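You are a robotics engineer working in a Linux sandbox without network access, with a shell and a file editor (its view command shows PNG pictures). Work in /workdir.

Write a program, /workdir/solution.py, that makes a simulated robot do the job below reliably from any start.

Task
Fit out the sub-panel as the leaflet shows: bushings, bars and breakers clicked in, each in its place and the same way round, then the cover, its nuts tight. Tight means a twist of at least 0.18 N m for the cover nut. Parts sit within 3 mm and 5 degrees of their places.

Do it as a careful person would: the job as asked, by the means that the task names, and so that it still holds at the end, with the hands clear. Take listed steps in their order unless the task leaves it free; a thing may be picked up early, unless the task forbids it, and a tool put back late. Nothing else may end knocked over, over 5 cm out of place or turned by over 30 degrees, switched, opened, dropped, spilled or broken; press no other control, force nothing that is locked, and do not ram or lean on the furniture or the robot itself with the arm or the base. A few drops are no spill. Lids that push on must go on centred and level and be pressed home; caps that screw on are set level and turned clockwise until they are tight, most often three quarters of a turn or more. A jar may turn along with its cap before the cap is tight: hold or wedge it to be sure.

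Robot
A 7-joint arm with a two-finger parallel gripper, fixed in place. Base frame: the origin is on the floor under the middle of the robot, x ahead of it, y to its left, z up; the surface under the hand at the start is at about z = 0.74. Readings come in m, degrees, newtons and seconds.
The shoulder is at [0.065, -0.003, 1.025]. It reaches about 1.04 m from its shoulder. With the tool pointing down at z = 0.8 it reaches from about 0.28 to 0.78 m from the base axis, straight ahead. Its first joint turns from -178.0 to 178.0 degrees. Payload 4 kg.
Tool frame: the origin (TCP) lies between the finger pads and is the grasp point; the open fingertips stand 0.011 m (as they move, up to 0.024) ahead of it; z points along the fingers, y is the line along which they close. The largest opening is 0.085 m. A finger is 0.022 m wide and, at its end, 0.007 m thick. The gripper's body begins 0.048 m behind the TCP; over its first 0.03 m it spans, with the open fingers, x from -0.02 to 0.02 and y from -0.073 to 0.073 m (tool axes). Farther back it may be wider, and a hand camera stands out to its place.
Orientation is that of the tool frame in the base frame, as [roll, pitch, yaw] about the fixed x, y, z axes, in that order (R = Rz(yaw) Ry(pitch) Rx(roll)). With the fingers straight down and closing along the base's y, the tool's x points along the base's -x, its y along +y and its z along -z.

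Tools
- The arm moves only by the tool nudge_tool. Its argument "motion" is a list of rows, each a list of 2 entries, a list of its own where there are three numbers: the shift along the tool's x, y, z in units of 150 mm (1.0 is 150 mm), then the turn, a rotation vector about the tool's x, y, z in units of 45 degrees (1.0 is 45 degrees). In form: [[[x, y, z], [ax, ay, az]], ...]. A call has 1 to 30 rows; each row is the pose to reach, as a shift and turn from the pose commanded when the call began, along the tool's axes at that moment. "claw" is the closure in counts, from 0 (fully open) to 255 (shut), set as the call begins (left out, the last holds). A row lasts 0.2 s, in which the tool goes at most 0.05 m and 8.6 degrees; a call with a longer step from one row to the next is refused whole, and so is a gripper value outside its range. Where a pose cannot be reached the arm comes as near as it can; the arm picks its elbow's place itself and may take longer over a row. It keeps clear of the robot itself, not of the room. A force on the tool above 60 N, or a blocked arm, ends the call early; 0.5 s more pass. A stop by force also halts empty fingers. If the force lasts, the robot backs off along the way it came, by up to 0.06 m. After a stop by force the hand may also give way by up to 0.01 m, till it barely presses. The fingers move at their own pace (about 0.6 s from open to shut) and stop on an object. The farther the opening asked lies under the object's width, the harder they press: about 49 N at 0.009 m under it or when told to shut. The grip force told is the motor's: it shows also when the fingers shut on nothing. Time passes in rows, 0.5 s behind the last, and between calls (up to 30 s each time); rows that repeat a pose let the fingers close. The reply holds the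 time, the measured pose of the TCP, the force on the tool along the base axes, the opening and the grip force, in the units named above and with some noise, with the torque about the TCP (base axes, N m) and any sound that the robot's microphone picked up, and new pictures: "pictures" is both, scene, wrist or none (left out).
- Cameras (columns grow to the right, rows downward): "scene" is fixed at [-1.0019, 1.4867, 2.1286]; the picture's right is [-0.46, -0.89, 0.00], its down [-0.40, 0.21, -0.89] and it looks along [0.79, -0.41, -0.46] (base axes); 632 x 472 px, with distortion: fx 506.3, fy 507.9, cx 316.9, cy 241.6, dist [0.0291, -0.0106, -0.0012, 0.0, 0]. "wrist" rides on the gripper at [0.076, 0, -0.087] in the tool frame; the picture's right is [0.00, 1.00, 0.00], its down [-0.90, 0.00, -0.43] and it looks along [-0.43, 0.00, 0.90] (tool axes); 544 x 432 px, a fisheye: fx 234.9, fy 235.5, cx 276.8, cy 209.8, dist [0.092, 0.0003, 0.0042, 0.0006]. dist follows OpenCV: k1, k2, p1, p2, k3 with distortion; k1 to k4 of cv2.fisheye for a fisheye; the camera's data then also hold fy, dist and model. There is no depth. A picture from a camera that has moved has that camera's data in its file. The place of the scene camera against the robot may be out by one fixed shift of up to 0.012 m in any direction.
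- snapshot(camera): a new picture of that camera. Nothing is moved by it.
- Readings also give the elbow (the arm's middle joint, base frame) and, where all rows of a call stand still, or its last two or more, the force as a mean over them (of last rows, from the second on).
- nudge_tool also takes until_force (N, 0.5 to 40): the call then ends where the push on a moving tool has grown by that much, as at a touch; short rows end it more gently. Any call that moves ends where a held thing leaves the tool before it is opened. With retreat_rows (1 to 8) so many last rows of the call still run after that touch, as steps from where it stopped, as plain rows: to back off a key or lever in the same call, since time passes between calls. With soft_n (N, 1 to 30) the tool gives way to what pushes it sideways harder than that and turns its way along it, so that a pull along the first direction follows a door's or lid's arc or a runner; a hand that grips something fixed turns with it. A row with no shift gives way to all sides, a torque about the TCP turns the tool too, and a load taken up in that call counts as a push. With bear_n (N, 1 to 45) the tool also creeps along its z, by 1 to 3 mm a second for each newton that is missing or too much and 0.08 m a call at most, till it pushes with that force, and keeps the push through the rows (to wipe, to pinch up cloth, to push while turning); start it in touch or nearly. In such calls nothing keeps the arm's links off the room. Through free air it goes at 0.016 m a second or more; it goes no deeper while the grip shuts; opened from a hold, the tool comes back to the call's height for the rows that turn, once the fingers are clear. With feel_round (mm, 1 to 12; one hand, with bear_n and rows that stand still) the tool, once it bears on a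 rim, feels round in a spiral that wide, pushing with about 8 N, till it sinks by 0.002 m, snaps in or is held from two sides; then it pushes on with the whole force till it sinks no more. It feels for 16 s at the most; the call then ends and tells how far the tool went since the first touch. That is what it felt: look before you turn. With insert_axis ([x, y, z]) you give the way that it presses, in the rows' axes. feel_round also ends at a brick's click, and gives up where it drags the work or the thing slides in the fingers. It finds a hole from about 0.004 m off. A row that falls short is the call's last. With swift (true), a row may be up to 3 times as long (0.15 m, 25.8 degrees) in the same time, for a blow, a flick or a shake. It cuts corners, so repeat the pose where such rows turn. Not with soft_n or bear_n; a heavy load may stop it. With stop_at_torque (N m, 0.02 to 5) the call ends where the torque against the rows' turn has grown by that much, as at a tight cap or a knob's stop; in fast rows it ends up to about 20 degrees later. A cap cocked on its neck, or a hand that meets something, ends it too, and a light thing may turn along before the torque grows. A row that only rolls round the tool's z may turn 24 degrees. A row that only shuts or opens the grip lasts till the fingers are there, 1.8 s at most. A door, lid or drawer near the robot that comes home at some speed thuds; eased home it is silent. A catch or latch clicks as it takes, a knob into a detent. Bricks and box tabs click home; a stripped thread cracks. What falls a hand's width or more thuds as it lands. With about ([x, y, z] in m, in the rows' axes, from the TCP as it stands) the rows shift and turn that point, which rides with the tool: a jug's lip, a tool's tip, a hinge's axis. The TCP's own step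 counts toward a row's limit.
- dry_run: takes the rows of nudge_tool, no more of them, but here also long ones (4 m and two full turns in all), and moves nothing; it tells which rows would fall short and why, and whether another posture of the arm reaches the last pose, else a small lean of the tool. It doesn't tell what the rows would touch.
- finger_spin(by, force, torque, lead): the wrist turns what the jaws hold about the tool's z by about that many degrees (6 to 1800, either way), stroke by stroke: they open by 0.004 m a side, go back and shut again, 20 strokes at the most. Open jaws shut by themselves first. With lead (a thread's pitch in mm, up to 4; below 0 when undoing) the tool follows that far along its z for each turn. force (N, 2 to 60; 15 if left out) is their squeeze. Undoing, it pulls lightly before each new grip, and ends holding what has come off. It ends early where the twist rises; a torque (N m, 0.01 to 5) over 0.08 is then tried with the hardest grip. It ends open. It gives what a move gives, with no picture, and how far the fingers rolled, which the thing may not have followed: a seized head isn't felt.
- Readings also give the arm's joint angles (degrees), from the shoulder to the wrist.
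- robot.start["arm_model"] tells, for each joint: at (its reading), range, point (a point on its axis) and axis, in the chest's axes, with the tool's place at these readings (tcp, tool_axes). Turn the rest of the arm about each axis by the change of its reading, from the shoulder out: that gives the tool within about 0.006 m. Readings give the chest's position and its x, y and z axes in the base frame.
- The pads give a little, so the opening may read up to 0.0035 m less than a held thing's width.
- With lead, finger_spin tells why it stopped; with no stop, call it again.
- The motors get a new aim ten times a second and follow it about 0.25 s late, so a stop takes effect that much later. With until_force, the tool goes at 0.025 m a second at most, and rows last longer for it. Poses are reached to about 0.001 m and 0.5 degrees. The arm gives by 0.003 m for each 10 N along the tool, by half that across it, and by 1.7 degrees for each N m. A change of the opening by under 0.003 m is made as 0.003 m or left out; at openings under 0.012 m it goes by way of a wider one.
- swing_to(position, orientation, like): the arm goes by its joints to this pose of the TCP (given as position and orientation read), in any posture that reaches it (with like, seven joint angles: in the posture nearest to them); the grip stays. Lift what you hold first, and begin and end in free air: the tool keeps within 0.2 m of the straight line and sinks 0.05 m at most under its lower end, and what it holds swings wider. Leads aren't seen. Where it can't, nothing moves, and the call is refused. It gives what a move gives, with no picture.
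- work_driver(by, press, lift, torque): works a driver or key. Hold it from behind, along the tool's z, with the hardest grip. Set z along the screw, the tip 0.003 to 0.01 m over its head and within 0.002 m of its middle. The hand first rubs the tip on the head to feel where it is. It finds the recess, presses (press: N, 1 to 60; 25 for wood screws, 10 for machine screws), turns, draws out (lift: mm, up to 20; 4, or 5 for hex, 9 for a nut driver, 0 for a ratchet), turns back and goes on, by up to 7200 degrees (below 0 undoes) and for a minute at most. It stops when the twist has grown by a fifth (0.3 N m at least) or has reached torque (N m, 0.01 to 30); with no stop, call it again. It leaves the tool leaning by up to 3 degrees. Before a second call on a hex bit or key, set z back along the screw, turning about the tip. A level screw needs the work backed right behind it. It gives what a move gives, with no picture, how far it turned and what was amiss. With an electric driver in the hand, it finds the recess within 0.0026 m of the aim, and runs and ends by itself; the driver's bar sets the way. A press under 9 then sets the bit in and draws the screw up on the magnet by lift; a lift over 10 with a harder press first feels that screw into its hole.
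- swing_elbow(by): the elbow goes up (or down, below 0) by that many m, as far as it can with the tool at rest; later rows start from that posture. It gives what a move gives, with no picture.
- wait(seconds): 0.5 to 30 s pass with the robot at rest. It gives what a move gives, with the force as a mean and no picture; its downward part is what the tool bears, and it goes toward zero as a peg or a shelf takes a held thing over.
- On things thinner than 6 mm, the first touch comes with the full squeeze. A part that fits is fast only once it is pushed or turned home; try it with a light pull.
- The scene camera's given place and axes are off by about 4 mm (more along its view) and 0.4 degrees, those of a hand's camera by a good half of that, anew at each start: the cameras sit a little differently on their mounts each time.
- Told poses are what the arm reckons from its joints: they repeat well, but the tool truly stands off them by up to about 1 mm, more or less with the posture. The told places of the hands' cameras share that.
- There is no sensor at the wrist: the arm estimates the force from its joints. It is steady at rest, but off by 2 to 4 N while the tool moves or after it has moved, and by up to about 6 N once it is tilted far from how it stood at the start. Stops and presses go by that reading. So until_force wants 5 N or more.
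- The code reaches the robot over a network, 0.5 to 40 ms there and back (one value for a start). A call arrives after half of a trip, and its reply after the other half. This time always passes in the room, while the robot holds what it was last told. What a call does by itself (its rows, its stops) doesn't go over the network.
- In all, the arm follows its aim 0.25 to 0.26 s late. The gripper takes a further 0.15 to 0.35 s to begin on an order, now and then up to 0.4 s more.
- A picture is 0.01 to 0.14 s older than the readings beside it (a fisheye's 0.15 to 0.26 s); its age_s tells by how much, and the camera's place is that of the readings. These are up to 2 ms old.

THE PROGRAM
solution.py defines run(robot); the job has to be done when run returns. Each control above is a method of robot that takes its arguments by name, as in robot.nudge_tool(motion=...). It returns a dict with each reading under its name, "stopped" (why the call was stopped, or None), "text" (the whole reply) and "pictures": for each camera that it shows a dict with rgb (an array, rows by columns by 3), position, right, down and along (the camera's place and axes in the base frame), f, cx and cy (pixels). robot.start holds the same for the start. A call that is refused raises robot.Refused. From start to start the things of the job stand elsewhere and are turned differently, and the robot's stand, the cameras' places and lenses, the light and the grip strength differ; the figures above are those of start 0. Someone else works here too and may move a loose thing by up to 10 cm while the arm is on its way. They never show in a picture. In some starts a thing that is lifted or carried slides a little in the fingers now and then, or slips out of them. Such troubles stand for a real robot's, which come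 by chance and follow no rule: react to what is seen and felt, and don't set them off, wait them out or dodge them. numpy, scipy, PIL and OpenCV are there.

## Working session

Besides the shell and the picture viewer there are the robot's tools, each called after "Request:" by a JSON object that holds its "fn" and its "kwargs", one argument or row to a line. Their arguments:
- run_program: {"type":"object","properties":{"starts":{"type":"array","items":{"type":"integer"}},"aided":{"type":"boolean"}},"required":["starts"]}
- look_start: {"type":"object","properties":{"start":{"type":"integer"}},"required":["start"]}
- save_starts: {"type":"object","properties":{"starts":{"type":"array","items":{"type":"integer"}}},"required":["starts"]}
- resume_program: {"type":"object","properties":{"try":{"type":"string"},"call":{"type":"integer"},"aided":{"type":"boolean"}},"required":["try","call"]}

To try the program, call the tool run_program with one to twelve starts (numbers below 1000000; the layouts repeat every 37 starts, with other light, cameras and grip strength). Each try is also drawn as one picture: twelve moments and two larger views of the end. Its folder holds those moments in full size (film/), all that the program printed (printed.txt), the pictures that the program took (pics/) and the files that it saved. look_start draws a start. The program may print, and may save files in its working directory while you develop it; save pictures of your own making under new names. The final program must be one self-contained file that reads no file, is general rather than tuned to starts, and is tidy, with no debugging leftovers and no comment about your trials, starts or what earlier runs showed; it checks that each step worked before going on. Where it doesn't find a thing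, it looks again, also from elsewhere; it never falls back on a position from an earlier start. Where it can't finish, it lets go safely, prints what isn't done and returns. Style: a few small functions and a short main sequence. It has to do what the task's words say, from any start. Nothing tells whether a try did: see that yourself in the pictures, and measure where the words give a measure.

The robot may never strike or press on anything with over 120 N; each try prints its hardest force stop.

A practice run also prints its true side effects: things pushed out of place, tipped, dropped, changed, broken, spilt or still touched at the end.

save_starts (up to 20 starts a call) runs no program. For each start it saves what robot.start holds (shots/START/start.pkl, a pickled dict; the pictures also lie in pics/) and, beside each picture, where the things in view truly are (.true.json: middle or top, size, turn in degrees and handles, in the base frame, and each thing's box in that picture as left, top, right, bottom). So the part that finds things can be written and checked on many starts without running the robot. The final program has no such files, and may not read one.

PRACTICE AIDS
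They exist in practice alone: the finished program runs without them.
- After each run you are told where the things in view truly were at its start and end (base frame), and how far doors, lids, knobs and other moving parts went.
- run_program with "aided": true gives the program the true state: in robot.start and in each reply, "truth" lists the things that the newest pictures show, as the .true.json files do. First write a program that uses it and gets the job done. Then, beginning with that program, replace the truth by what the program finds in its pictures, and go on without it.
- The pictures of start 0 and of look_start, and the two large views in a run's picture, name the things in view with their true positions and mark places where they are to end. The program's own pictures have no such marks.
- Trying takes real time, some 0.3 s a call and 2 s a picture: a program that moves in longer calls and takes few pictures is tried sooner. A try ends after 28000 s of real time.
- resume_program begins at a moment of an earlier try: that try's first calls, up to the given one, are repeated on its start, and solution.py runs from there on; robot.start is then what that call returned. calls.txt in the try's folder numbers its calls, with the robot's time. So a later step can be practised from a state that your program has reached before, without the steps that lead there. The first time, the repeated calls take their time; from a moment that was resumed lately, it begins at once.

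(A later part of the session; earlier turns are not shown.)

```bash
cd /workdir && ls && wc -l src/*.py && cat build.sh && cat runs/016_start3/printed.txt | cut -c1-260
```

```text
build.sh
data
dev
lib.py
pics
runs
shots
solution.py
src
start0
tmp
   83 src/a_geom.py
  196 src/b_shapes.py
  194 src/c_vision.py
  203 src/d_search.py
  161 src/e_arm.py
  187 src/f_plan.py
  186 src/g_world.py
  168 src/h_hands.py
   89 src/z_job.py
 1467 total
#!/bin/sh
# build.sh [extra.py]: concatenate the sources into solution.py (extra replaces the job)
cd /workdir
cat src/[a-y]_*.py > lib.py
if [ -n "$1" ]; then cat lib.py "$@" > solution.py; else cat lib.py src/z_*.py > solution.py; fi
  found can [517.45, 472.27, 781.25] lean 0.0 share 0.58 gain 0.56
  found leaflet [748.54, 706.35, 841.33] lean 59.73 share 0.64 gain 0.71
    posture [19.8, 48.4, -35.2, 70.3, 18.6, 58.5, 38.4] [36.97, 43.39, 0.0, 71.26, -12.69, 57.52, 58.91]
mount [ 2.4  0.2 -0. ] [ 0.1 -0.1  0.4] 0.56 [520.03, 470.68, 740.0]
  found cover [225.8, 709.28, 769.64] lean 2.42 share 0.65 gain 0.57
  found arc fault breaker [864.2, 306.93, 750.33] lean 89.24 share 0.61 gain 0.49
  found outlet breaker [799.28, 107.91, 777.2] lean 0.49 share 0.48 gain 0.52
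  found double breaker [643.24, 216.08, 785.5] lean 0.0 share 0.45 gain 0.42
  found arc fault breaker [662.04, 349.67, 785.5] lean 0.0 share 0.49 gain 0.39
  found lighting breaker [771.14, 370.01, 754.26] lean 81.79 share 0.39 gain 0.45
  found outlet breaker [698.56, 312.79, 785.5] lean 0.0 share 0.49 gain 0.36
  found lighting breaker [589.97, 269.88, 785.5] lean 0.0 share 0.42 gain 0.29
  found bushing [646.97, 75.45, 762.7] lean 0.0 share 0.44 gain 1.36
  found bushing [590.61, 132.63, 762.7] lean 0.0 share 0.45 gain 1.34
  found ground bar [693.93, 125.07, 756.6] lean 0.0 share 0.59 gain 0.47
  found bushing [534.57, 189.62, 764.18] lean 1.86 share 0.46 gain 1.41
  found neutral bar [732.95, 164.04, 756.6] lean 0.0 share 0.5 gain 0.4
  found parts board [667.69, 209.16, 747.75] lean 0.0 share 0.49 gain 0.04
  found cover board [230.88, 622.53, 749.0] lean 0.0 share 0.38 gain 0.1
  found nut [188.5, 519.26, 753.5] lean 0.0 share 0.77 gain 0.44
  found nut [147.01, 562.56, 753.5] lean 0.0 share 0.71 gain 0.47
  found nut [231.1, 457.01, 753.5] lean 0.0 share 0.74 gain 0.49
  found nut [56.93, 637.18, 747.58] lean 16.28 share 0.43 gain 0.26
STEP 0 call 48 t 170.5
  found bushing [648.49, 75.81, 762.7] lean 0.0 share 0.53 gain 1.32
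  inspected [ 1.5  0.4 -0. ] [-0.   0.  -0.1]
 move bushing call 52 t 184.1 cost 1.33 True w 23.4 tilt 0.0 0.0 9.5 [425.31, 447.07, 800.63]
  hover 0.48 [ 0.7 -0.5  0.1] [-0.   0.1 -0. ] opening 32.4 32.9
  grip 23.2 23.4 [-0.4 -0.2  0.6] [-0.1 -0.1 -0.1] [-0.45, 0.09, 1.2]
  hold 0.44 [ 0.8 -0.1  0.8] [-0.1  3.6  0. ] loose 0.44 [0.6 0.2 1.6] [-0.7  4.5  0. ]
  can 0.49 [ 0.8 -0.9 -0.1] [-0.1  0.  -0.1]
  hold 0.26 [-0.   0.2  1. ] [ 0.1  0.6 -0. ] loose 0.26 [-0.5  0.4  1.4] [-0.2  0.4  0. ]
  can 0.46 [-0.2  0.1  0.4] [-0.1  0.1 -0. ]
  aligned [ 0.1 -0.2 12.8] [-0.3  0.5 -0. ]
  entered [0.2 0.2 0.6] [-0.4  0.6 -0. ] [-0.71, 0.32, 3.65]
  press 22 2.05 [-2.72, -3.85, 20.32] 
    ! 67 snap  [-4.5, -8.4, 31.7]
  press 32 -0.15 [-4.61, -7.67, 30.39] snap
  pressed True [ 1.6  0.7 -2.1] [ 0.1  0.2 -0. ] [1.7, -0.08, 5.54]
STEP 1 call 70 t 217.8
    posture [35.8, 46.7, -30.6, 75.9, 27.7, 61.6, 131.1] [51.88, 42.75, 0.0, 76.83, 2.51, 57.39, 148.61]
  found bushing [591.89, 132.51, 764.21] lean 1.58 share 0.5 gain 1.44
  inspected [ 1.8 -0.1  1.5] [-0.1 -1.6  0.1]
 move bushing call 76 t 230.7 cost 0.75 True w 23.4 tilt 1.58 0.0 9.5 [475.58, 411.64, 800.63]
    posture [24.2, 62.7, 40.8, 45.2, -34.5, 102.3, 3.8] [11.51, 59.73, 0.0, 44.21, -4.09, 96.98, -11.24]
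  hover 0.49 [-0.3 -0.3 -0.1] [ 0.1 -0.1  0. ] opening 32.0 32.9
  grip 23.6 23.4 [-0.1  0.1  0.5] [-0.   0.2 -0.3] [1.09, 0.37, 1.85]
  hold 0.46 [ 0.5 -0.1  2.5] [ 0.1  2.1 -0. ] loose 0.47 [ 0.4 -0.3  3. ] [ 0.6  2.5 -0. ]
  can 0.57 [ 0.   0.5 -0.4] [ 0.1 -0.1  0.1]
  hold 0.33 [ 0.4 -0.  -0.4] [ 0.1  0.1 -0. ] loose 0.34 [ 0.4 -0.4 -0.6] [ 0.7 -0.1 -0. ]
  can 0.53 [-0.  -0.1  0.2] [-0.1  0.1  0. ]
  aligned [ 0.1  0.1 13.3] [-0.1  0.1 -0.1]
  entered [0.3 0.2 1.8] [-0.   0.  -0.1] [-0.91, 0.22, 3.86]
    ! 94 snap  [-6.9, -7.4, 22.8]
  press 22 1.99 [-6.41, -6.11, 20.12] snap
  pressed True [-0.8 -0.7  0. ] [-0.1  0.2  0. ] [-2.36, -3.32, 4.26]
STEP 2 call 97 t 262.6
  found bushing [535.4, 188.99, 763.81] lean 1.37 share 0.47 gain 1.35
  inspected [ 0.8 -0.4 -0.4] [ 0.8  0.  -0.1]
 move bushing call 101 t 269.9 cost 1.64 True w 23.4 tilt 13.63 15.0 9.5 [521.87, 383.67, 795.31]
  hover 0.46 [-0.8  0.4  0. ] [-0.  -0.2  0. ] opening 33.6 32.9
  grip 24.0 23.4 [-0.3 -0.1  0.5] [ 0.1 -0.2  0.2] [-0.8, -0.11, 1.41]
  hold 0.4 [1.5 0.  0.9] [ 0.   1.8 -0. ] loose 0.42 [ 2.6  0.4 -0.2] [-0.5  2.3  0.1]
  can 0.56 [ 0.4  0.3 -0.1] [ 0.1 -0.1  0. ]
  hold 0.37 [ 0.8  0.1 -0.7] [ 0.   0.2 -0. ] loose 0.39 [ 1.6  0.5 -1.6] [-0.6  0.4  0.2]
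  can 0.52 [0.1 0.  0.2] [ 0. -0. -0.]
  aligned [ 0.1  0.1 13.4] [-0.1 -0.1  0.1]
  entered [0. 1. 3.] [ 0.1 -0.2  0.1] [-0.8, 1.27, 4.16]
    ! 117 snap  [-4.8, -3.5, 21.0]
  press 22 3.5 [-4.59, -3.13, 19.78] snap
  pressed True [-0.  -0.   1.5] [-0.1 -0.   0.1] [-0.6, -0.09, 4.32]
STEP 3 call 120 t 301.4
  found ground bar [695.07, 125.27, 756.6] lean 0.0 share 0.58 gain 0.56
  inspected [1.1 0.2 0. ] [  -0.    -0.  -179.9]
 move ground bar call 124 t 313.0 cost 5.94 True w 75.0 tilt 15.0 15.0 9.5 [595.79, 488.14, 794.1]
  hover 0.38 [-0.3 -0.3  0.1] [-0.1  0.   0. ] opening 84.8 84.5
  grip 74.8 75.0 [-0.1  0.1  0. ] [-0.1  0.  -0. ] [0.11, -0.96, 1.25]
  hold 0.38 [ 0.5 -0.3 -0.3] [-0.1 -0.7  0. ] loose 0.39 [ 0.8 -0.3 -0.7] [-0.4 -0.9 -0.2]
  can 0.57 [-1.4  0.6 -0.3] [0.  0.1 0. ]
  hold 0.29 [ 1.8  0.1 -0.1] [-0.   4.4  0. ] loose 0.3 [ 2.2  0.2 -0.6] [-0.1  4.5 -0.1]
  can 0.55 [ 0.1 -0.3  0.1] [-0. -0.  0.]
  aligned [-0.2  0.   9. ] [-0.2  0.   0.1]
  entered [1.  1.2 1.8] [ 0.3 -0.5  0. ] [-1.02, -0.56, 4.09]
    ! 141 snap  [-7.7, -6.4, 20.2]
  press 22 2.54 [-6.79, -5.72, 18.66] snap
  pressed True [0.6 0.7 0.6] [ 0.1 -0.2  0.1] [-0.42, 0.95, 4.11]
STEP 4 call 144 t 345.6
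  found neutral bar [733.8, 164.04, 756.6] lean 0.0 share 0.47 gain 0.38
  inspected [ 0.8 -0.  -0. ] [ 0.  -0.  -0.3]
 move neutral bar call 148 t 357.9 cost 8.44 False w 12.0 tilt 0.0 0.0 9.5 [430.0, 288.0, 769.73]
  hover 0.54 [-0.2  0.7  0.1] [0.  0.  0.1] opening 21.6 21.5
  grip 12.0 12.0 [ 0.3 -0.2  0.1] [-0.1  0.1  0. ] [-0.89, -1.34, 1.88]
  hold 0.4 [ 0.2  0.  -0.5] [ 0.   3.2 -0.1] loose 0.39 [ 0.3 -0.1 -1. ] [0.1 4.3 0.1]
    ! 160  stopped in row 3: the force on the tool changed by as much as was aske [0.4, -1.4, 2.3]
  put [0.5 0.3 2.4] [ 0.1 -0.3 -0.2] [0.4, -1.4, 2.3]
  found neutral bar [431.2, 289.09, 750.6] lean 0.0 share 0.52 gain 0.35
  inspected [ 0.7  0.8 -2.4] [-0.1  0.3 -0.2]
 move neutral bar call 166 t 387.6 cost 3.44 True w 75.0 tilt 15.0 15.0 9.5 [518.94, 547.7, 794.1]
  hover 0.35 [ 0.7 -0.2  0.1] [-0.1 -0.   0.1] opening 85.2 84.5
  grip 74.8 75.0 [ 0.3 -0.   0.4] [-0.1  0.1  0. ] [-0.28, -0.62, 1.61]
    posture [2.5, 39.6, -39.0, 96.9, 11.5, 49.9, 78.1] [27.12, 33.16, 0.0, 97.93, -19.2, 51.34, 105.07]
  hold 0.63 [ 0.4  0.  -0.7] [-0.2 -0.5  0.2] loose 0.63 [ 0.6  0.2 -1.1] [-0.7 -0.7 -0.1]
  can 0.59 [-0.5 -0.6 -0.2] [-0.   0.1 -0.1]
  hold 0.49 [ 0.5 -0.2 -0.7] [-0.1 -0.  -0. ] loose 0.5 [ 0.6 -0.1 -0.9] [-0.9 -0.1 -0.5]
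  can 0.58 [-0.  -0.   0.1] [0.1 0.1 0. ]
  aligned [ 0.1 -0.2  9.2] [ 0.2 -0.2  0.2]
  entered [0.6 0.8 3.5] [ 0.3 -0.4  0.3] [-1.83, -1.44, 5.43]
  press 22 4.46 [-7.84, -8.27, 19.39] 
  press 32 1.76 [-8.65, -10.22, 29.48] 
  press 42 2.66 [-11.03, -12.29, 40.62] 
  pressed False [2.9 4.1 1.2] [ 0.6 -0.4  0.1] [3.73, 3.48, 1.44]
  press 15 8.04 [-1.57, -1.99, 10.77] 
    ! 195 snap  [-7.6, -7.9, 30.4]
  press 30 6.84 [-6.93, -7.55, 28.13] snap
STEP 5 call 198 t 450.2
    posture [55.6, 68.7, 34.6, 23.0, -32.5, 89.0, -80.9] [49.89, 68.06, 0.0, 22.04, -0.21, 86.9, -87.99]
  found double breaker [644.66, 216.2, 786.16] lean 2.33 share 0.44 gain 0.45
  inspected [3.  0.6 0.7] [ 0.7 -2.2  0.7]
 move double breaker call 204 t 466.6 cost 0.38 True w 42.0 tilt 2.33 0.0 9.5 [459.39, 517.46, 831.61]
  hover 0.41 [-0.1 -0.2 -0.6] [0.3 0.4 0.7] opening 51.6 51.5
  grip 42.4 42.0 [-0.  -0.1  0. ] [ 0.1 -0.1 -0.1] [-1.58, -0.45, 1.95]
    posture [2.2, 53.9, -46.4, 56.7, 36.5, 79.7, 95.8] [20.05, 46.61, 0.0, 57.92, -0.48, 73.37, 115.79]
  hold 0.46 [ 1.1 -0.4  1. ] [0.2 1.9 0.2] loose 0.41 [ 0.8 -3.5  1.7] [4.7 1.9 2. ]
  can 0.58 [ 0.9 -0.1 -0.3] [-0.   0.   0.1]
  hold 0.4 [-0.5 -0.3  0.3] [0.2 0.1 0.1] loose 0.34 [-0.7 -2.9  0.4] [ 4.3 -0.1  1.8]
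  can 0.55 [0.2 0.  0.1] [-0.  -0.1 -0. ]
  aligned [ 0.2 -0.1 11.5] [-0.3 -0.2  0.1]
  entered [0.7 0.4 0.7] [ 0.2 -0.2  0.1] [-0.72, -0.05, 2.3]
  press 22 2.27 [-3.27, -4.89, 18.17] 
  press 32 1.57 [-5.57, -8.48, 28.64] 
    ! 230 snap  [-8.3, -12.1, 39.0]
  press 42 0.47 [-8.54, -12.94, 38.35] snap
  pressed True [ 1.2 -1.5 -1.6] [-0.  -0.3 -0.1] [0.17, -3.11, 0.07]
STEP 6 call 234 t 518.3
  found lighting breaker [590.92, 269.74, 785.5] lean 0.0 share 0.54 gain 0.51
  inspected [ 0.9 -0.1 -0. ] [-0.  -0.   0.3]
 move lighting breaker call 238 t 529.6 cost 1.07 True w 42.0 tilt 0.0 0.0 9.5 [490.41, 493.84, 831.61]
  hover 0.41 [ 0.4 -0.3 -0.3] [ 0.2 -0.4  0.8] opening 51.2 51.5
  grip 42.0 42.0 [-0.1 -0.5  0. ] [ 0.1 -0.1 -0.2] [-0.65, -0.3, 1.65]
  hold 0.43 [-1.   0.8  0.8] [-0.7 -0.5 -0. ] loose 0.44 [-1.   1.1  0.9] [-1.1 -0.5 -0.1]
  can 0.6 [0.  0.5 0.1] [-0. -0. -0.]
  hold 0.43 [-0.8 -0.3 -0.1] [-0.  -0.7 -0.4] loose 0.44 [3.5 0.9 0.3] [-1.2  3.9 -1.4]
  can 0.57 [ 0.1 -0.1  0. ] [-0. -0.  0.]
  aligned [ 0.8 -0.9 12.7] [-0.3 -0.2  0.1]
  entered [1.4 0.1 6.4] [-0.2 -0.2 -0. ] [2.36, -4.08, 4.72]
    ! 266 snap  [-4.8, -13.4, 21.6]
  press 22 0.41 [-2.57, -9.84, 17.17] snap
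  pressed True [-0.4 -0.1 -1.6] [ 0.5  0.1 -0. ] [0.42, -6.21, 3.65]
STEP 7 call 269 t 567.2
  found arc fault breaker [662.13, 349.46, 785.5] lean 0.0 share 0.45 gain 0.48
  inspected [ 0.1 -0.2  0. ] [ 0.   0.  -0.7]
 move arc fault breaker call 273 t 582.8 cost 1.07 True w 42.0 tilt 0.0 0.0 9.5 [510.52, 478.58, 831.61]
  hover 0.39 [ 0.7 -0.2 -0.4] [-0.1 -0.3  0.7] opening 52.0 51.5
  grip 42.0 42.0 [-0.2 -0.9 -0.2] [-0.   0.3  0.1] [-0.86, -1.38, 2.25]
  hold 0.47 [ 0.4  0.9 -0. ] [-0.7  1.5 -0.1] loose 0.48 [ 0.5  1.3 -0.4] [-1.1  1.4 -0.3]
  can 0.57 [-0.2  0.3 -0.3] [ 0.1  0.1 -0. ]
  hold 0.46 [2.9 0.2 1.4] [-0.1  2.7 -0.3] loose 0.5 [ 0.6  0.6 -0.6] [-0.6 -0.  -1.7]
  can 0.55 [0.2 0.  0.4] [ 0.1 -0.1 -0. ]
  aligned [-0.3 -0.2 13. ] [-0.   0.1  0.1]
  entered [0.7 0.  7. ] [ 0.1 -0.1  0. ] [-1.4, -2.42, 4.63]
  press 22 8.66 [-4.62, -5.72, 19.19] 
  press 32 8.56 [-7.14, -8.44, 30.06] 
  press 42 8.46 [-10.14, -11.0, 39.93] 
  pressed False [ 0.5 -0.2  7.1] [ 0.1 -0.1 -0.1] [-0.34, -1.57, 0.65]
  press 15 15.84 [-1.95, -3.79, 13.45] 
  press 30 16.04 [-2.8, -6.87, 27.68] 
  press 45 15.54 [-5.79, -9.73, 42.85] 
  press 45 15.44 [-6.51, -9.99, 45.06] 
arc fault breaker: the arc fault breaker did not click in
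    posture [56.0, 57.9, 26.9, 48.1, -23.0, 78.2, -74.4] [46.77, 56.8, 0.0, 47.43, 0.01, 75.87, -85.27]
  found arc fault breaker [863.34, 307.79, 752.1] lean 90.0 share 0.52 gain 0.48
  inspected [-0.8  0.7  2.3] [0.1 0.8 0.3]
 move arc fault breaker call 316 t 660.0 cost 20.1 False w 75.0 tilt 30.0 30.0 9.5 [418.46, 295.87, 765.8]
  hover 0.46 [-0.2 -0.1 -0.2] [ 0.   0.  -0.1] opening 84.4 84.5
  grip 75.2 75.0 [0.1 0.1 0.1] [ 0.  -0.2 -0.3] [-1.49, -1.27, 0.72]
  hold 0.56 [-1.4 -0.3  2.8] [ 0.1  1.5 -0.2] loose 0.56 [-1.5 -0.5  2.8] [0.5 1.6 0.2]
  put [ 0.5  0.1 -0.2] [0.  0.  0.1] [-1.2, -1.6, 0.5]
    posture [78.8, 35.0, 30.7, 106.6, 17.8, 40.2, -96.9] [58.06, 32.73, 0.0, 105.86, 40.23, 47.99, -117.36]
  found arc fault breaker [432.75, 288.22, 751.07] lean 88.53 share 0.4 gain 0.38
  inspected [ 0.3  0.2 -1.8] [-0.9 -1.2 -0.3]
 move arc fault breaker call 336 t 698.1 cost 12.76 False w 42.0 tilt 43.53 45.0 9.5 [419.16, 295.47, 821.08]
    posture [-10.8, 34.0, -28.1, 117.3, -42.7, 30.8, -65.1] [9.5, 30.55, 0.0, 117.97, -60.26, 42.64, -49.65]
  hover 0.44 [ 1.  -0.5 -0.3] [-0.1 -0.1  0.2] opening 52.0 51.5
  grip 42.0 42.0 [-0.2 -0.3  0.5] [-0.1 -0.1 -0.1] [-1.55, 0.41, 3.4]
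    posture [-4.6, 64.6, -47.9, 64.8, 5.5, 86.4, 117.4] [15.25, 55.47, 0.0, 65.88, -29.0, 91.93, 142.35]
  hold 0.42 [0.7 0.3 0.7] [0.2 0.7 0. ] loose 0.44 [1.2 0.  0.4] [1.4 1.7 0.5]
  put [-0.2  0.2  0. ] [0.1 0.2 0. ] [-1.2, -2.4, 1.5]
    posture [86.9, 41.6, 28.8, 108.6, 40.1, 44.4, 54.4] [67.62, 39.21, 0.0, 107.83, 57.16, 57.37, 39.66]
  found arc fault breaker [429.88, 288.15, 777.89] lean 0.47 share 0.52 gain 0.49
  inspected [-2.  -0.4 -1.6] [-0.6 -0.1 -0. ]
 move arc fault breaker call 361 t 746.2 cost 2.87 True w 42.0 tilt 0.47 0.0 9.5 [510.54, 478.91, 831.61]
  hover 0.42 [-0.7  1.   0.1] [0.1 0.2 0.7] opening 52.4 51.5
  grip 42.0 42.0 [-0.2  0.1 -0.3] [ 0.1 -0.2  0.1] [0.05, -1.71, 2.36]
  hold 0.45 [ 0.8  0.4 -0.2] [-0.5  1.4  0. ] loose 0.45 [ 0.8  0.6 -0.3] [-0.6  1.3 -0.1]
  can 0.57 [-0.2 -0.2 -0.4] [-0.1  0.1 -0. ]
    ! 372  stopped in row 6: the force on the tool passed its limit at 75 N (the  [-1.8, -2.2, 3.7]
    short 0.07 0.9 [42.0, 56.5, -17.6, 41.2, 16.4, 83.5, 88.1] [[47.0, 58.0, 0.0, 48.0, 1.0, 73.0, 94.0]] 0.0, 0.0, 1.0]]
stops so far: 1, the hardest at 75 N
stopped in row 6: the force on the tool passed its limit at 75 N (the readings are from after the stop); the commanded pose is now the measured one
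arc fault breaker: the arm fell short (stopped in row 6: the force on the tool passed its limit at 75 N (the readings are from after the stop); the commanded pose is now the measured one)
```

```bash
cd /workdir && cat src/a_geom.py src/b_shapes.py src/e_arm.py
```

```text
"""Fit out the sub-panel: bushings, bars, breakers, cover and cover nuts.

Every thing has a simple solid model. Its pose comes from fitting that model to pictures of the hand camera.
Grasps are planned against a height map of the bench; a part that lies on its side, or cannot be reached the
right way, is first set down on a free spot and taken anew. Lengths are metres and angles degrees; only the
drawings of the shapes are in millimetres. A pose is a 4 x 4 matrix.
"""
import functools
import itertools
from collections import Counter

import cv2
import numpy as np
from scipy import ndimage
from scipy.spatial.transform import Rotation

BENCH_Z = 0.74
SHOULDER = np.array([0.06, 0.0, 1.025])
X, Y, Z = np.eye(3)


class Trouble(Exception):
    """A step did not work."""


def note(*words): print(*[np.round(w, 2).tolist() if isinstance(w, (np.ndarray, float, np.floating)) else w for w in words], flush=True)  #dbg
def off(a, b): return "%s %s" % (((a - b)[:3, 3] * 1000).round(1), rotation_of(a @ inverse(b)).round(1))  #dbg
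# ---------------------------------------------------------------- poses

def shift(x=0.0, y=0.0, z=0.0):
    pose = np.eye(4)
    pose[:3, 3] = x, y, z
    return pose


def turn(axis, degrees=1.0):
    pose = np.eye(4)
    pose[:3, :3] = Rotation.from_rotvec(np.multiply(axis, degrees), degrees=True).as_matrix()
    return pose


def inverse(pose):
    return np.linalg.inv(pose)


def carry(pose, points):
    """Points of a frame (or of each of many frames) in the outer frame."""
    return points @ np.swapaxes(pose[..., :3, :3], -1, -2) + pose[..., None, :3, 3]


def rotation_of(pose):
    return Rotation.from_matrix(pose[..., :3, :3]).as_rotvec(degrees=True)


def norm(vectors):
    return np.linalg.norm(vectors, axis=-1)


def unit(vectors):
    return vectors / (norm(vectors)[..., None] + 1e-12)


def heading(degrees):
    return turn(Z, degrees)[:3, 0]


def gap(a, b):
    """Distance and angle between two poses."""
    return norm(a[:3, 3] - b[:3, 3]), norm(rotation_of(inverse(a) @ b))


def lean(pose):
    """Angle between a pose's z and the vertical."""
    return np.degrees(np.arccos(np.clip(pose[..., 2, 2], -1, 1)))


def lattice(*axes):
    return np.stack(np.meshgrid(*axes, indexing="ij"), -1).reshape(-1, len(axes))


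def spread(low, high, step):
    return np.linspace(low, high, int(np.ceil((high - low) / step - 1e-6)) + 1)


# ---------------------------------------------------------------- shapes

# Mean and spread of each paint: log brightness, red minus green, green minus blue (see colour_features).
PAINTS = {
    "bench": ((0.00, 0.168, 0.25), (0.25, 0.03, 0.04)),
    "wood": ((0.22, 0.13, 0.235), (0.28, 0.03, 0.04)),
    "rim": ((0.05, 0.20, 0.24), (0.40, 0.035, 0.04)),
    "black": ((-0.90, 0.04, 0.04), (0.30, 0.06, 0.07)),
    "grey": ((0.05, -0.01, 0.00), (0.30, 0.04, 0.05)),
    "shaded": ((-0.45, -0.02, 0.00), (0.45, 0.04, 0.05)),
    "white": ((0.35, 0.02, 0.04), (0.35, 0.04, 0.05)),
    "pale": ((0.15, 0.01, 0.03), (0.40, 0.05, 0.06)),
    "brass": ((0.05, 0.21, 0.50), (0.40, 0.11, 0.10)),
    "copper": ((-0.10, 0.45, 0.26), (0.50, 0.15, 0.07)),
    "yellow": ((0.00, 0.27, 0.73), (0.40, 0.08, 0.15)),
    "dark": ((-0.85, 0.04, 0.05), (0.35, 0.08, 0.12)),
    "blue": ((-0.30, -0.29, -0.57), (0.35, 0.09, 0.15)),
    "green": ((-0.35, -0.52, 0.48), (0.35, 0.17, 0.10)),
    "red": ((-0.30, 1.00, 0.01), (0.40, 0.28, 0.07)),
}
PAINT = {name: index for index, name in enumerate(PAINTS)}
PAINT_MEAN, PAINT_SPREAD = np.array(list(PAINTS.values()), np.float32).transpose(1, 0, 2)


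def box(paint, x, y, z, axis=-1):
    """A block; each extent is a (low, high) pair or a half size."""
    return PAINT[paint], axis, [np.sort(e) if np.ndim(e) else (-e, e) for e in (x, y, z)]


def around(middle, half):
    return middle - half, middle + half


def rod(paint, x, y, radius, z):
    """A cylinder along z."""
    return box(paint, around(x, radius), around(y, radius), z, axis=2)


class Shape:
    """A solid made of blocks and cylinders."""

    def __init__(self, *solids):
        self.paint = np.array([s[0] for s in solids])
        self.axis = np.array([s[1] for s in solids])
        self.low, self.high = np.array([s[2] for s in solids], float).transpose(2, 0, 1) / 1000
        self.middle, self.half = (self.low + self.high) / 2, (self.high - self.low) / 2
        self.radial = (self.axis[:, None] >= 0) & (self.axis[:, None] != np.arange(3))
        self.corners = lattice(*zip(self.low.min(0), self.high.max(0)))
        self.centre = self.corners.mean(0)
        self.radius = norm(self.corners[0] - self.centre)

    def cast(self, origins, rays):
        """For each ray: the distance to the solid that it meets (or inf), that solid (or -1) and its face."""
        rays = np.where(abs(rays) < 1e-6, 1e-6, rays).astype(np.float32)
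        origins = np.broadcast_to(origins, rays.shape).astype(np.float32)
        depth, solid, face = np.full(len(rays), np.inf), np.full(len(rays), -1), np.zeros(len(rays), int)
        for index, (middle, half, radial) in enumerate(zip(self.middle, self.half, self.radial)):
            offset = middle.astype(np.float32) - origins
            mid, reach = offset / rays, half.astype(np.float32) / abs(rays)
            enter, leave = mid - reach, mid + reach
            at = np.flatnonzero(np.maximum(np.maximum(enter[:, 0], enter[:, 1]), enter[:, 2])
                                <= np.minimum(np.minimum(leave[:, 0], leave[:, 1]), leave[:, 2]))
            enter, leave = enter[at], leave[at]
            if radial.any():
                ray, off = rays[at][:, radial], offset[at][:, radial]
                square = (ray * ray).sum(1)
                nearest = (ray * off).sum(1) / square
                inside = half[radial][0] ** 2 - ((off - ray * nearest[:, None]) ** 2).sum(1)
                chord = np.sign(inside) * np.sqrt(abs(inside) / square)
                enter[:, radial], leave[:, radial] = (nearest - chord)[:, None], (nearest + chord)[:, None]
            first = enter.max(1)
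            hit = (first <= leave.min(1)) & (first > 0) & (first < depth[at])
            depth[at[hit]], solid[at[hit]], face[at[hit]] = first[hit], index, enter[hit].argmax(1)
        return depth, solid, face

    def distance(self, points):
        """Signed distance of points from the shape."""
        offset = abs(points[..., None, :] - self.middle)
        over = np.where(self.radial, norm(offset * self.radial)[..., None], offset) - self.half
        outside = np.maximum(over, 0) * np.where(self.radial, np.sqrt(0.5), 1)
        return (norm(outside) + np.minimum(over.max(-1), 0)).min(-1)

    @functools.cache
    def skin(self, step):
        """Points all over the surface."""
        points = []
        for low, high, middle, half, radial in zip(self.low, self.high, self.middle, self.half, self.radial):
            offset = lattice(*[spread(a, b, step) for a, b in zip(low, high)]) - middle
            offset = offset[(abs(offset) > half - 1e-9).any(1)]
            if radial.any():
                offset[:, radial] = unit(offset[:, radial]) * abs(offset[:, radial]).max(1, keepdims=True)
            points.append(offset + middle)
        points = np.concatenate(points)
        return points[self.distance(points) > -1e-4]

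    @functools.cache
    def creases(self):
        """Points on the edges, each with the edge's direction."""
        step, edges = max(0.002, self.radius / 40), []
        for middle, half, axis in zip(self.middle, self.half, self.axis):
            for k in range(3) if axis < 0 else [axis]:
                along, u, v = np.roll(np.eye(3), -k, 0)
                if axis < 0:
                    places = spread(-half[k], half[k], step)[1:-1]
                    edges += [(middle + t * along + half * (a * u + b * v), along)
                              for t in places for a in (-1, 1) for b in (-1, 1)]
                else:
                    count = max(6, int(2 * np.pi * (half @ u) / step))
                    edges += [(middle + half * (end * along + np.cos(a) * u + np.sin(a) * v), np.cos(a) * v - np.sin(a) * u)
                              for a in np.arange(count) * 2 * np.pi / count for end in (-1, 1)]
        edges = np.array(edges)
        return edges[self.distance(edges[:, 0]) > -1e-4]

    def edges(self, eye):
        """The creases and, as seen from the eye, the outlines of the cylinders."""
        edges = []
        for middle, half, axis, radial in zip(self.middle, self.half, self.axis, self.radial):
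            if axis >= 0 and half[axis] > 0.0015:
                along, toward = np.eye(3)[axis], (eye - middle) * radial
                facing = min(half[radial][0] / norm(toward), 1)
                side = np.cross(along, unit(toward)) * np.sqrt(1 - facing ** 2)
                edges += [(middle + t * along + half * (facing * unit(toward) + sign * side), along)
                          for t in spread(-half[axis], half[axis], 0.0015)[1:-1] for sign in (-1, 1)]
        return np.concatenate([self.creases(), np.reshape(edges, (-1, 2, 3))])


def breaker(paint, toggle, poles=1, extra=()):
    half = 12.5 * poles - 0.4
    screws = [rod("brass", 25 * k - 12.5 * (poles - 1), 29, 4, (53.5, 55)) for k in range(poles)]
    holes = [box("dark", around(25 * k - 12.5 * (poles - 1), 4), (37, 37.6), (37, 44)) for k in range(poles)]
    return Shape(box(paint, half, 37.5, (10, 53.5)), box(paint, half, 21, (53.5, 70)), box(paint, half - 2.5, 25, (0, 10)),
                 box(toggle, half - 4.2, (-7.5, -1), (70, 79)), box("white", 10, (-19.5, -11), (70, 70.1)),
                 *screws, *holes, *extra)


def bar(paint, screw):
    places = np.linspace(-30, 30, 6)
    return Shape(box(paint, 37.5, 6, (0, 19.6)), *[rod(screw, x, 0, 3, (19.6, 21.2)) for x in places],
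                 *[box("dark", around(x, 1.9), 6.1, around(12.6, 1.9), axis=1) for x in places])


def frame(paint, x, y, wall, z):
    """Four walls inside the given outline."""
    (left, right), (front, back) = x, y
    return [box(paint, x, (front, front + wall), z), box(paint, x, (back - wall, back), z),
            box(paint, (left, left + wall), y, z), box(paint, (right - wall, right), y, z)]


def board(*fittings):
    return Shape(box("wood", 135, 150, (0, 6)), *frame("rim", (-135, 135), (-150, 150), 6, (0, 12)), *fittings)


SLOT_X = 25.4 * (np.arange(8) - 3.5)
SOCKET_X, SOCKET_Y = (-60, 0, 60), -77
HOLDER_X, HOLDER_Y = 48, 68
STUDS = [(x, y) for x in (-108, 108) for y in (-93, 93)]

SHAPES = {
    "can": Shape(
        box("shaded", 125, 110, (0, 2)), *frame("shaded", (-125, 125), (-110, 110), 2.8, (0, 70)),
        *[box("grey", (x * 96 / 108, x * 124 / 108), (y * 81 / 93, y * 109 / 93), (67, 70)) for x, y in STUDS],
        *[rod("pale", x, y, 2.9, (70, 82.5)) for x, y in STUDS],
        box("black", 105.3, 26, (0, 12)), box("black", 105.3, (-46.3, -26), (0, 21.5)), box("black", 105.3, (26, 42.3), (0, 21.5)),
        *[box("black", around(x, 2.6), 26, (0, 21.5)) for x in 25.4 * np.arange(-4, 5)],
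        *[box("copper", around(x, 5.1), 18.1, (12, 12.4)) for x in SLOT_X],
        *[rod("grey", x, SOCKET_Y, 15, (0, 22)) for x in SOCKET_X],
        *[rod("black", x, SOCKET_Y, 10.5, (22, 22.1)) for x in SOCKET_X],
        *[solid for paint, x in (("white", -HOLDER_X), ("green", HOLDER_X)) for solid in (
            box(paint, around(x, 41), around(HOLDER_Y, 9.4), (0, 30)),
            *frame(paint, around(x, 41), around(HOLDER_Y, 9.4), 2.7, (30, 36)))]),
    "cover": Shape(
        box("grey", 125, (23.5, 110), (0, 2)), box("grey", 125, (-110, -23.5), (0, 2)),
        box("grey", (-125, -103.3), 23.5, (0, 2)), box("grey", (103.3, 125), 23.5, (0, 2)),
        box("black", 30, around(-45, 4.8), (2, 22)), box("black", 30, around(45, 4.8), (2, 22)),
        box("white", (-30, 70), (64.7, 94.7), (2, 2.1)), rod("yellow", -64, 69, 10, (2, 2.1)),
        *[rod("black", x, y, 4, (2, 2.1)) for x, y in STUDS]),
    "bushing": Shape(rod("blue", 0, 0, 11.7, (13, 34.3)), rod("blue", 0, 0, 14.3, (9, 13)), rod("blue", 0, 0, 9.7, (1, 9)),
                     rod("black", 0, 0, 6.8, (34.3, 34.4))),
    "ground bar": bar("brass", "green"),
    "neutral bar": bar("pale", "pale"),
    "double breaker": breaker("black", "yellow", poles=2),
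    "lighting breaker": breaker("black", "blue"),
    "outlet breaker": breaker("pale", "red"),
    "arc fault breaker": breaker("pale", "dark", extra=[box("green", 6, (8, 17), (70, 72))]),
    "nut": Shape(rod("black", 0, 0, 12.5, (5, 15)), rod("black", 0, 0, 7, (0, 5))),
    "parts board": board(
        *[box("wood", (-125, end), around(y, 5.5), (6, 15.5)) for y, end in ((127, 125), (62.5, 125), (19.6, 15), (-44.8, 15))],
        *[rod("wood", x, -108.6, 16.6, (6, 15)) for x in (-80, 0, 80)]),
    "cover board": board(*[box("wood", around(x, 4.5), (-59, 125), (6, 18)) for x in (-70, 70)]),
    "leaflet": Shape(box("white", 210, (0, 297), (-3, 0)),
                     *[box("white", 208, (0.58 * z, 297 - 1.73 * z), (-z - 16, 16 - z)) for z in (19, 51, 83, 112)]),
}

ROUND = ("bushing", "nut")
TWINS = ("lighting breaker", "outlet breaker", "arc fault breaker")

# ---------------------------------------------------------------- arm and hand

UPPER_ARM, FOREARM, HAND = 0.4208, 0.3143, 0.3095
FULL_REACH = 0.722
OPEN = 0.085
DOWN = turn(Y, 180)
CAMERA = shift(0.076, 0, -0.087) @ turn(Y, -25.5) @ turn(Z, 90)


def wrist_of(tools):
    return tools[..., :3, 3] - HAND * tools[..., :3, 2] - SHOULDER


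def joints_for(tools):
    """Joint angles for many tool poses, with the elbow up."""
    wrist = wrist_of(tools)
    span = norm(wrist)
    elbow = np.arccos(np.clip((span ** 2 - UPPER_ARM ** 2 - FOREARM ** 2) / (2 * UPPER_ARM * FOREARM), -1, 1))
    swing = np.arctan2(wrist[:, 1], wrist[:, 0])
    lift = np.arccos(wrist[:, 2] / span) - np.arctan2(FOREARM * np.sin(elbow), UPPER_ARM + FOREARM * np.cos(elbow))
    hand = Rotation.from_euler("ZY", np.c_[swing, lift + elbow]).inv().as_matrix() @ tools[:, :3, :3] * (-1, -1, 1)
    return np.degrees(np.c_[swing, lift, 0 * lift, elbow, -np.arctan2(hand[:, 1, 2], hand[:, 0, 2]),
                            np.arccos(np.clip(hand[:, 2, 2], -1, 1)), -np.arctan2(hand[:, 2, 1], -hand[:, 2, 0])])


def tool_for(joints):
    swing, lift, _, elbow, roll, bend, spin = joints
    return (shift(*SHOULDER) @ turn(Z, swing) @ turn(Y, lift) @ shift(z=UPPER_ARM) @ turn(Y, elbow) @ shift(z=FOREARM)
            @ turn(Z, -roll) @ turn(Y, bend) @ shift(z=HAND) @ turn(Z, 180 - spin))


def reachable(tools):
    swing, _, _, elbow, roll, bend, spin = joints_for(tools).T
    return ((norm(wrist_of(tools)) < FULL_REACH) & (abs(swing) < 150) & (elbow < 138) & (abs(roll) < 110)
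            & (bend > 14) & (bend < 112) & (abs(spin) < 152))


def tip_depth(opening):
    """How far the fingertips stand ahead of the tool's origin."""
    return np.sqrt(0.0575 ** 2 - (opening / 2 - 0.0057) ** 2) - 0.0332


def hand_blocks(opening):
    """The corners of convex blocks that enclose pads, fingers, palm, camera and wrist, in the tool frame."""
    half, tip = opening / 2, tip_depth(opening)
    rings = [(0.011, half, half + 0.0075, tip), (0.011, half, half + 0.009, tip - 0.018),
             (0.0135, half, half + 0.016, tip - 0.0375), (0.0195, half, half + 0.031, tip - 0.045),
             (0.0195, 0.005, 0.062 + half * 0.3, -0.068), (0.0195, 0.005, 0.062 + half * 0.3, -0.095)]
    rings = [lattice((-x, x), (inner, outer), [z]) for x, inner, outer, z in rings]
    blocks = [np.vstack(pair) * (1, side, 1) for pair in itertools.pairwise(rings) for side in (-1, 1)]
    return blocks + [lattice((-0.032, 0.032), (-0.042, 0.042), (-0.063, -0.14)),
                     lattice((0.03, 0.095), (-0.025, 0.025), (-0.08, -0.13)),
                     lattice((-0.045, 0.045), (-0.045, 0.045), (-0.125, -0.36))]


def between(start, end, step=0.045, angle=8.0):
    """Poses on the straight way from one pose to another, without the first."""
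    distance, degrees = gap(start, end)
    shares = spread(0, 1, 1 / max(distance / step, degrees / angle, 1))[1:]
    rotation = rotation_of(inverse(start) @ end)
    return [shift(*(s * (end - start)[:3, 3])) @ start @ turn(rotation, s) for s in shares]


def by_joints(start, end):
    """Poses on the way that the joints take from one pose to another, without the first."""
    first, last = joints_for(np.array([start, end]))
    for count in itertools.count(1):
        poses = [tool_for(first + (last - first) * k / count) for k in range(count + 1)]
        if all(d < 0.04 and a < 7.5 for d, a in itertools.starmap(gap, itertools.pairwise(poses))):
            return poses[1:]


def within_reach(tool):
    """The pose, drawn toward the robot as far as it has to be."""
    wrist = wrist_of(tool)
    excess = norm(wrist[:2]) - np.sqrt(FULL_REACH ** 2 - wrist[2] ** 2)
    return shift(*(-max(excess, 0) * unit(wrist[:2]))) @ tool


class Arm:
    """The robot with its last reading, what it has heard, and an estimate of the pose that it was last told to take."""

    def __init__(self, robot):
        self.robot, self.reading, self.sounds = robot, robot.start, ""
        self.aim, self.trust = self.pose, 0
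        self.calls = 0  #dbg

    @property
    def pose(self):
        pose = shift(*self.reading["position"])
        pose[:3, :3] = Rotation.from_euler("xyz", self.reading["orientation"], degrees=True).as_matrix()
        return pose

    @property
    def opening(self):
        return self.reading["width"]

    @property
    def force(self):
        return np.array(self.reading.get("mean force", self.reading["force"]))

    def call(self, control, **arguments):
        try:
            self.reading = control(**arguments)
        except self.robot.Refused as refusal:
            raise Trouble(f"a call was refused ({refusal})") from None
        self.sounds += str(self.reading.get("heard", ""))
        self.calls += 1  #dbg
        if self.reading.get("heard") or self.reading["stopped"]: note("    !", self.calls, self.reading.get("heard", ""), (self.reading["stopped"] or "")[:70], self.reading["force"])  #dbg

    def send(self, poses, free=True, **options):
        """One call. Each move in free air ends with a small random miss, so many of them tell the aim better than one."""
        steps = inverse(self.aim) @ np.array(poses)
        rows = np.stack([steps[:, :3, 3] / 0.15, rotation_of(steps) / 45], 1)
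        self.call(self.robot.nudge_tool, motion=rows.tolist(), **options)
        miss = inverse(poses[-1]) @ self.pose
        if self.reading["stopped"] or "bear_n" in options or (free and norm(miss[:3, 3]) > 0.0025):
            self.aim, self.trust = self.pose, 0
        elif abs(rows).max() > 1e-6:
            self.trust = min(self.trust + free, 5)
            self.aim = poses[-1] @ twist(np.r_[miss[:3, 3], rotation_of(miss)] * free / max(self.trust, 1))

    def stay(self, rows=1, **options):
        self.send([self.aim] * rows, free=False, **options)

    def follow(self, poses, step=0.045, **options):
        """Go through poses in free air."""
        poses = [pose for pair in itertools.pairwise([self.aim] + poses) for pose in between(*pair, step)]
        for first in range(0, len(poses), 28):
            stretch = poses[first:first + 28]
            self.send(between(self.aim, stretch[0]) + stretch[1:], **options)
            distance, degrees = gap(self.pose, stretch[-1])
            if self.reading["stopped"] or distance > 0.006 or degrees > 3:
                note("    short", round(distance, 4), round(degrees, 1), self.reading["joint angles"], joints_for(stretch[-1][None]).round(), self.reading["text"][-200:])  #dbg
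                raise Trouble(f"the arm fell short ({self.reading['stopped']})")

    def lower(self, pose):
        """Go down to a pose, stopping at a touch; true if the hand got there."""
        self.send(between(self.aim, pose, 0.005), until_force=9)
        return gap(self.pose, pose)[0] < 0.0025

    def align(self, pose, points):
        """Nudge the hand until these points of its frame stand right above where that pose puts them."""
        for tries in range(14):
            if norm(carry(self.pose - pose, points)[:, :2]).max() < 0.00025 + 0.00004 * tries:
                break
            self.follow([shift(z=0.0005 * (tries % 2)) @ pose])

    def bear(self, newtons, rows, **options):
        """Push straight down with that force."""
        self.stay(rows, bear_n=newtons, insert_axis=(-self.aim[2, :3]).tolist(), **options)

    def swing(self, pose):
        """Go to a pose with the elbow up."""
        self.call(self.robot.swing_to, position=pose[:3, 3].tolist(), like=joints_for(pose[None])[0].tolist(),
                  orientation=Rotation.from_matrix(pose[:3, :3]).as_euler("xyz", degrees=True).tolist())
        self.aim, self.trust = self.pose, 1

    def grip(self, opening):
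        self.stay(claw=int(np.clip(255 * (1 - opening / OPEN), 0, 255)))
```

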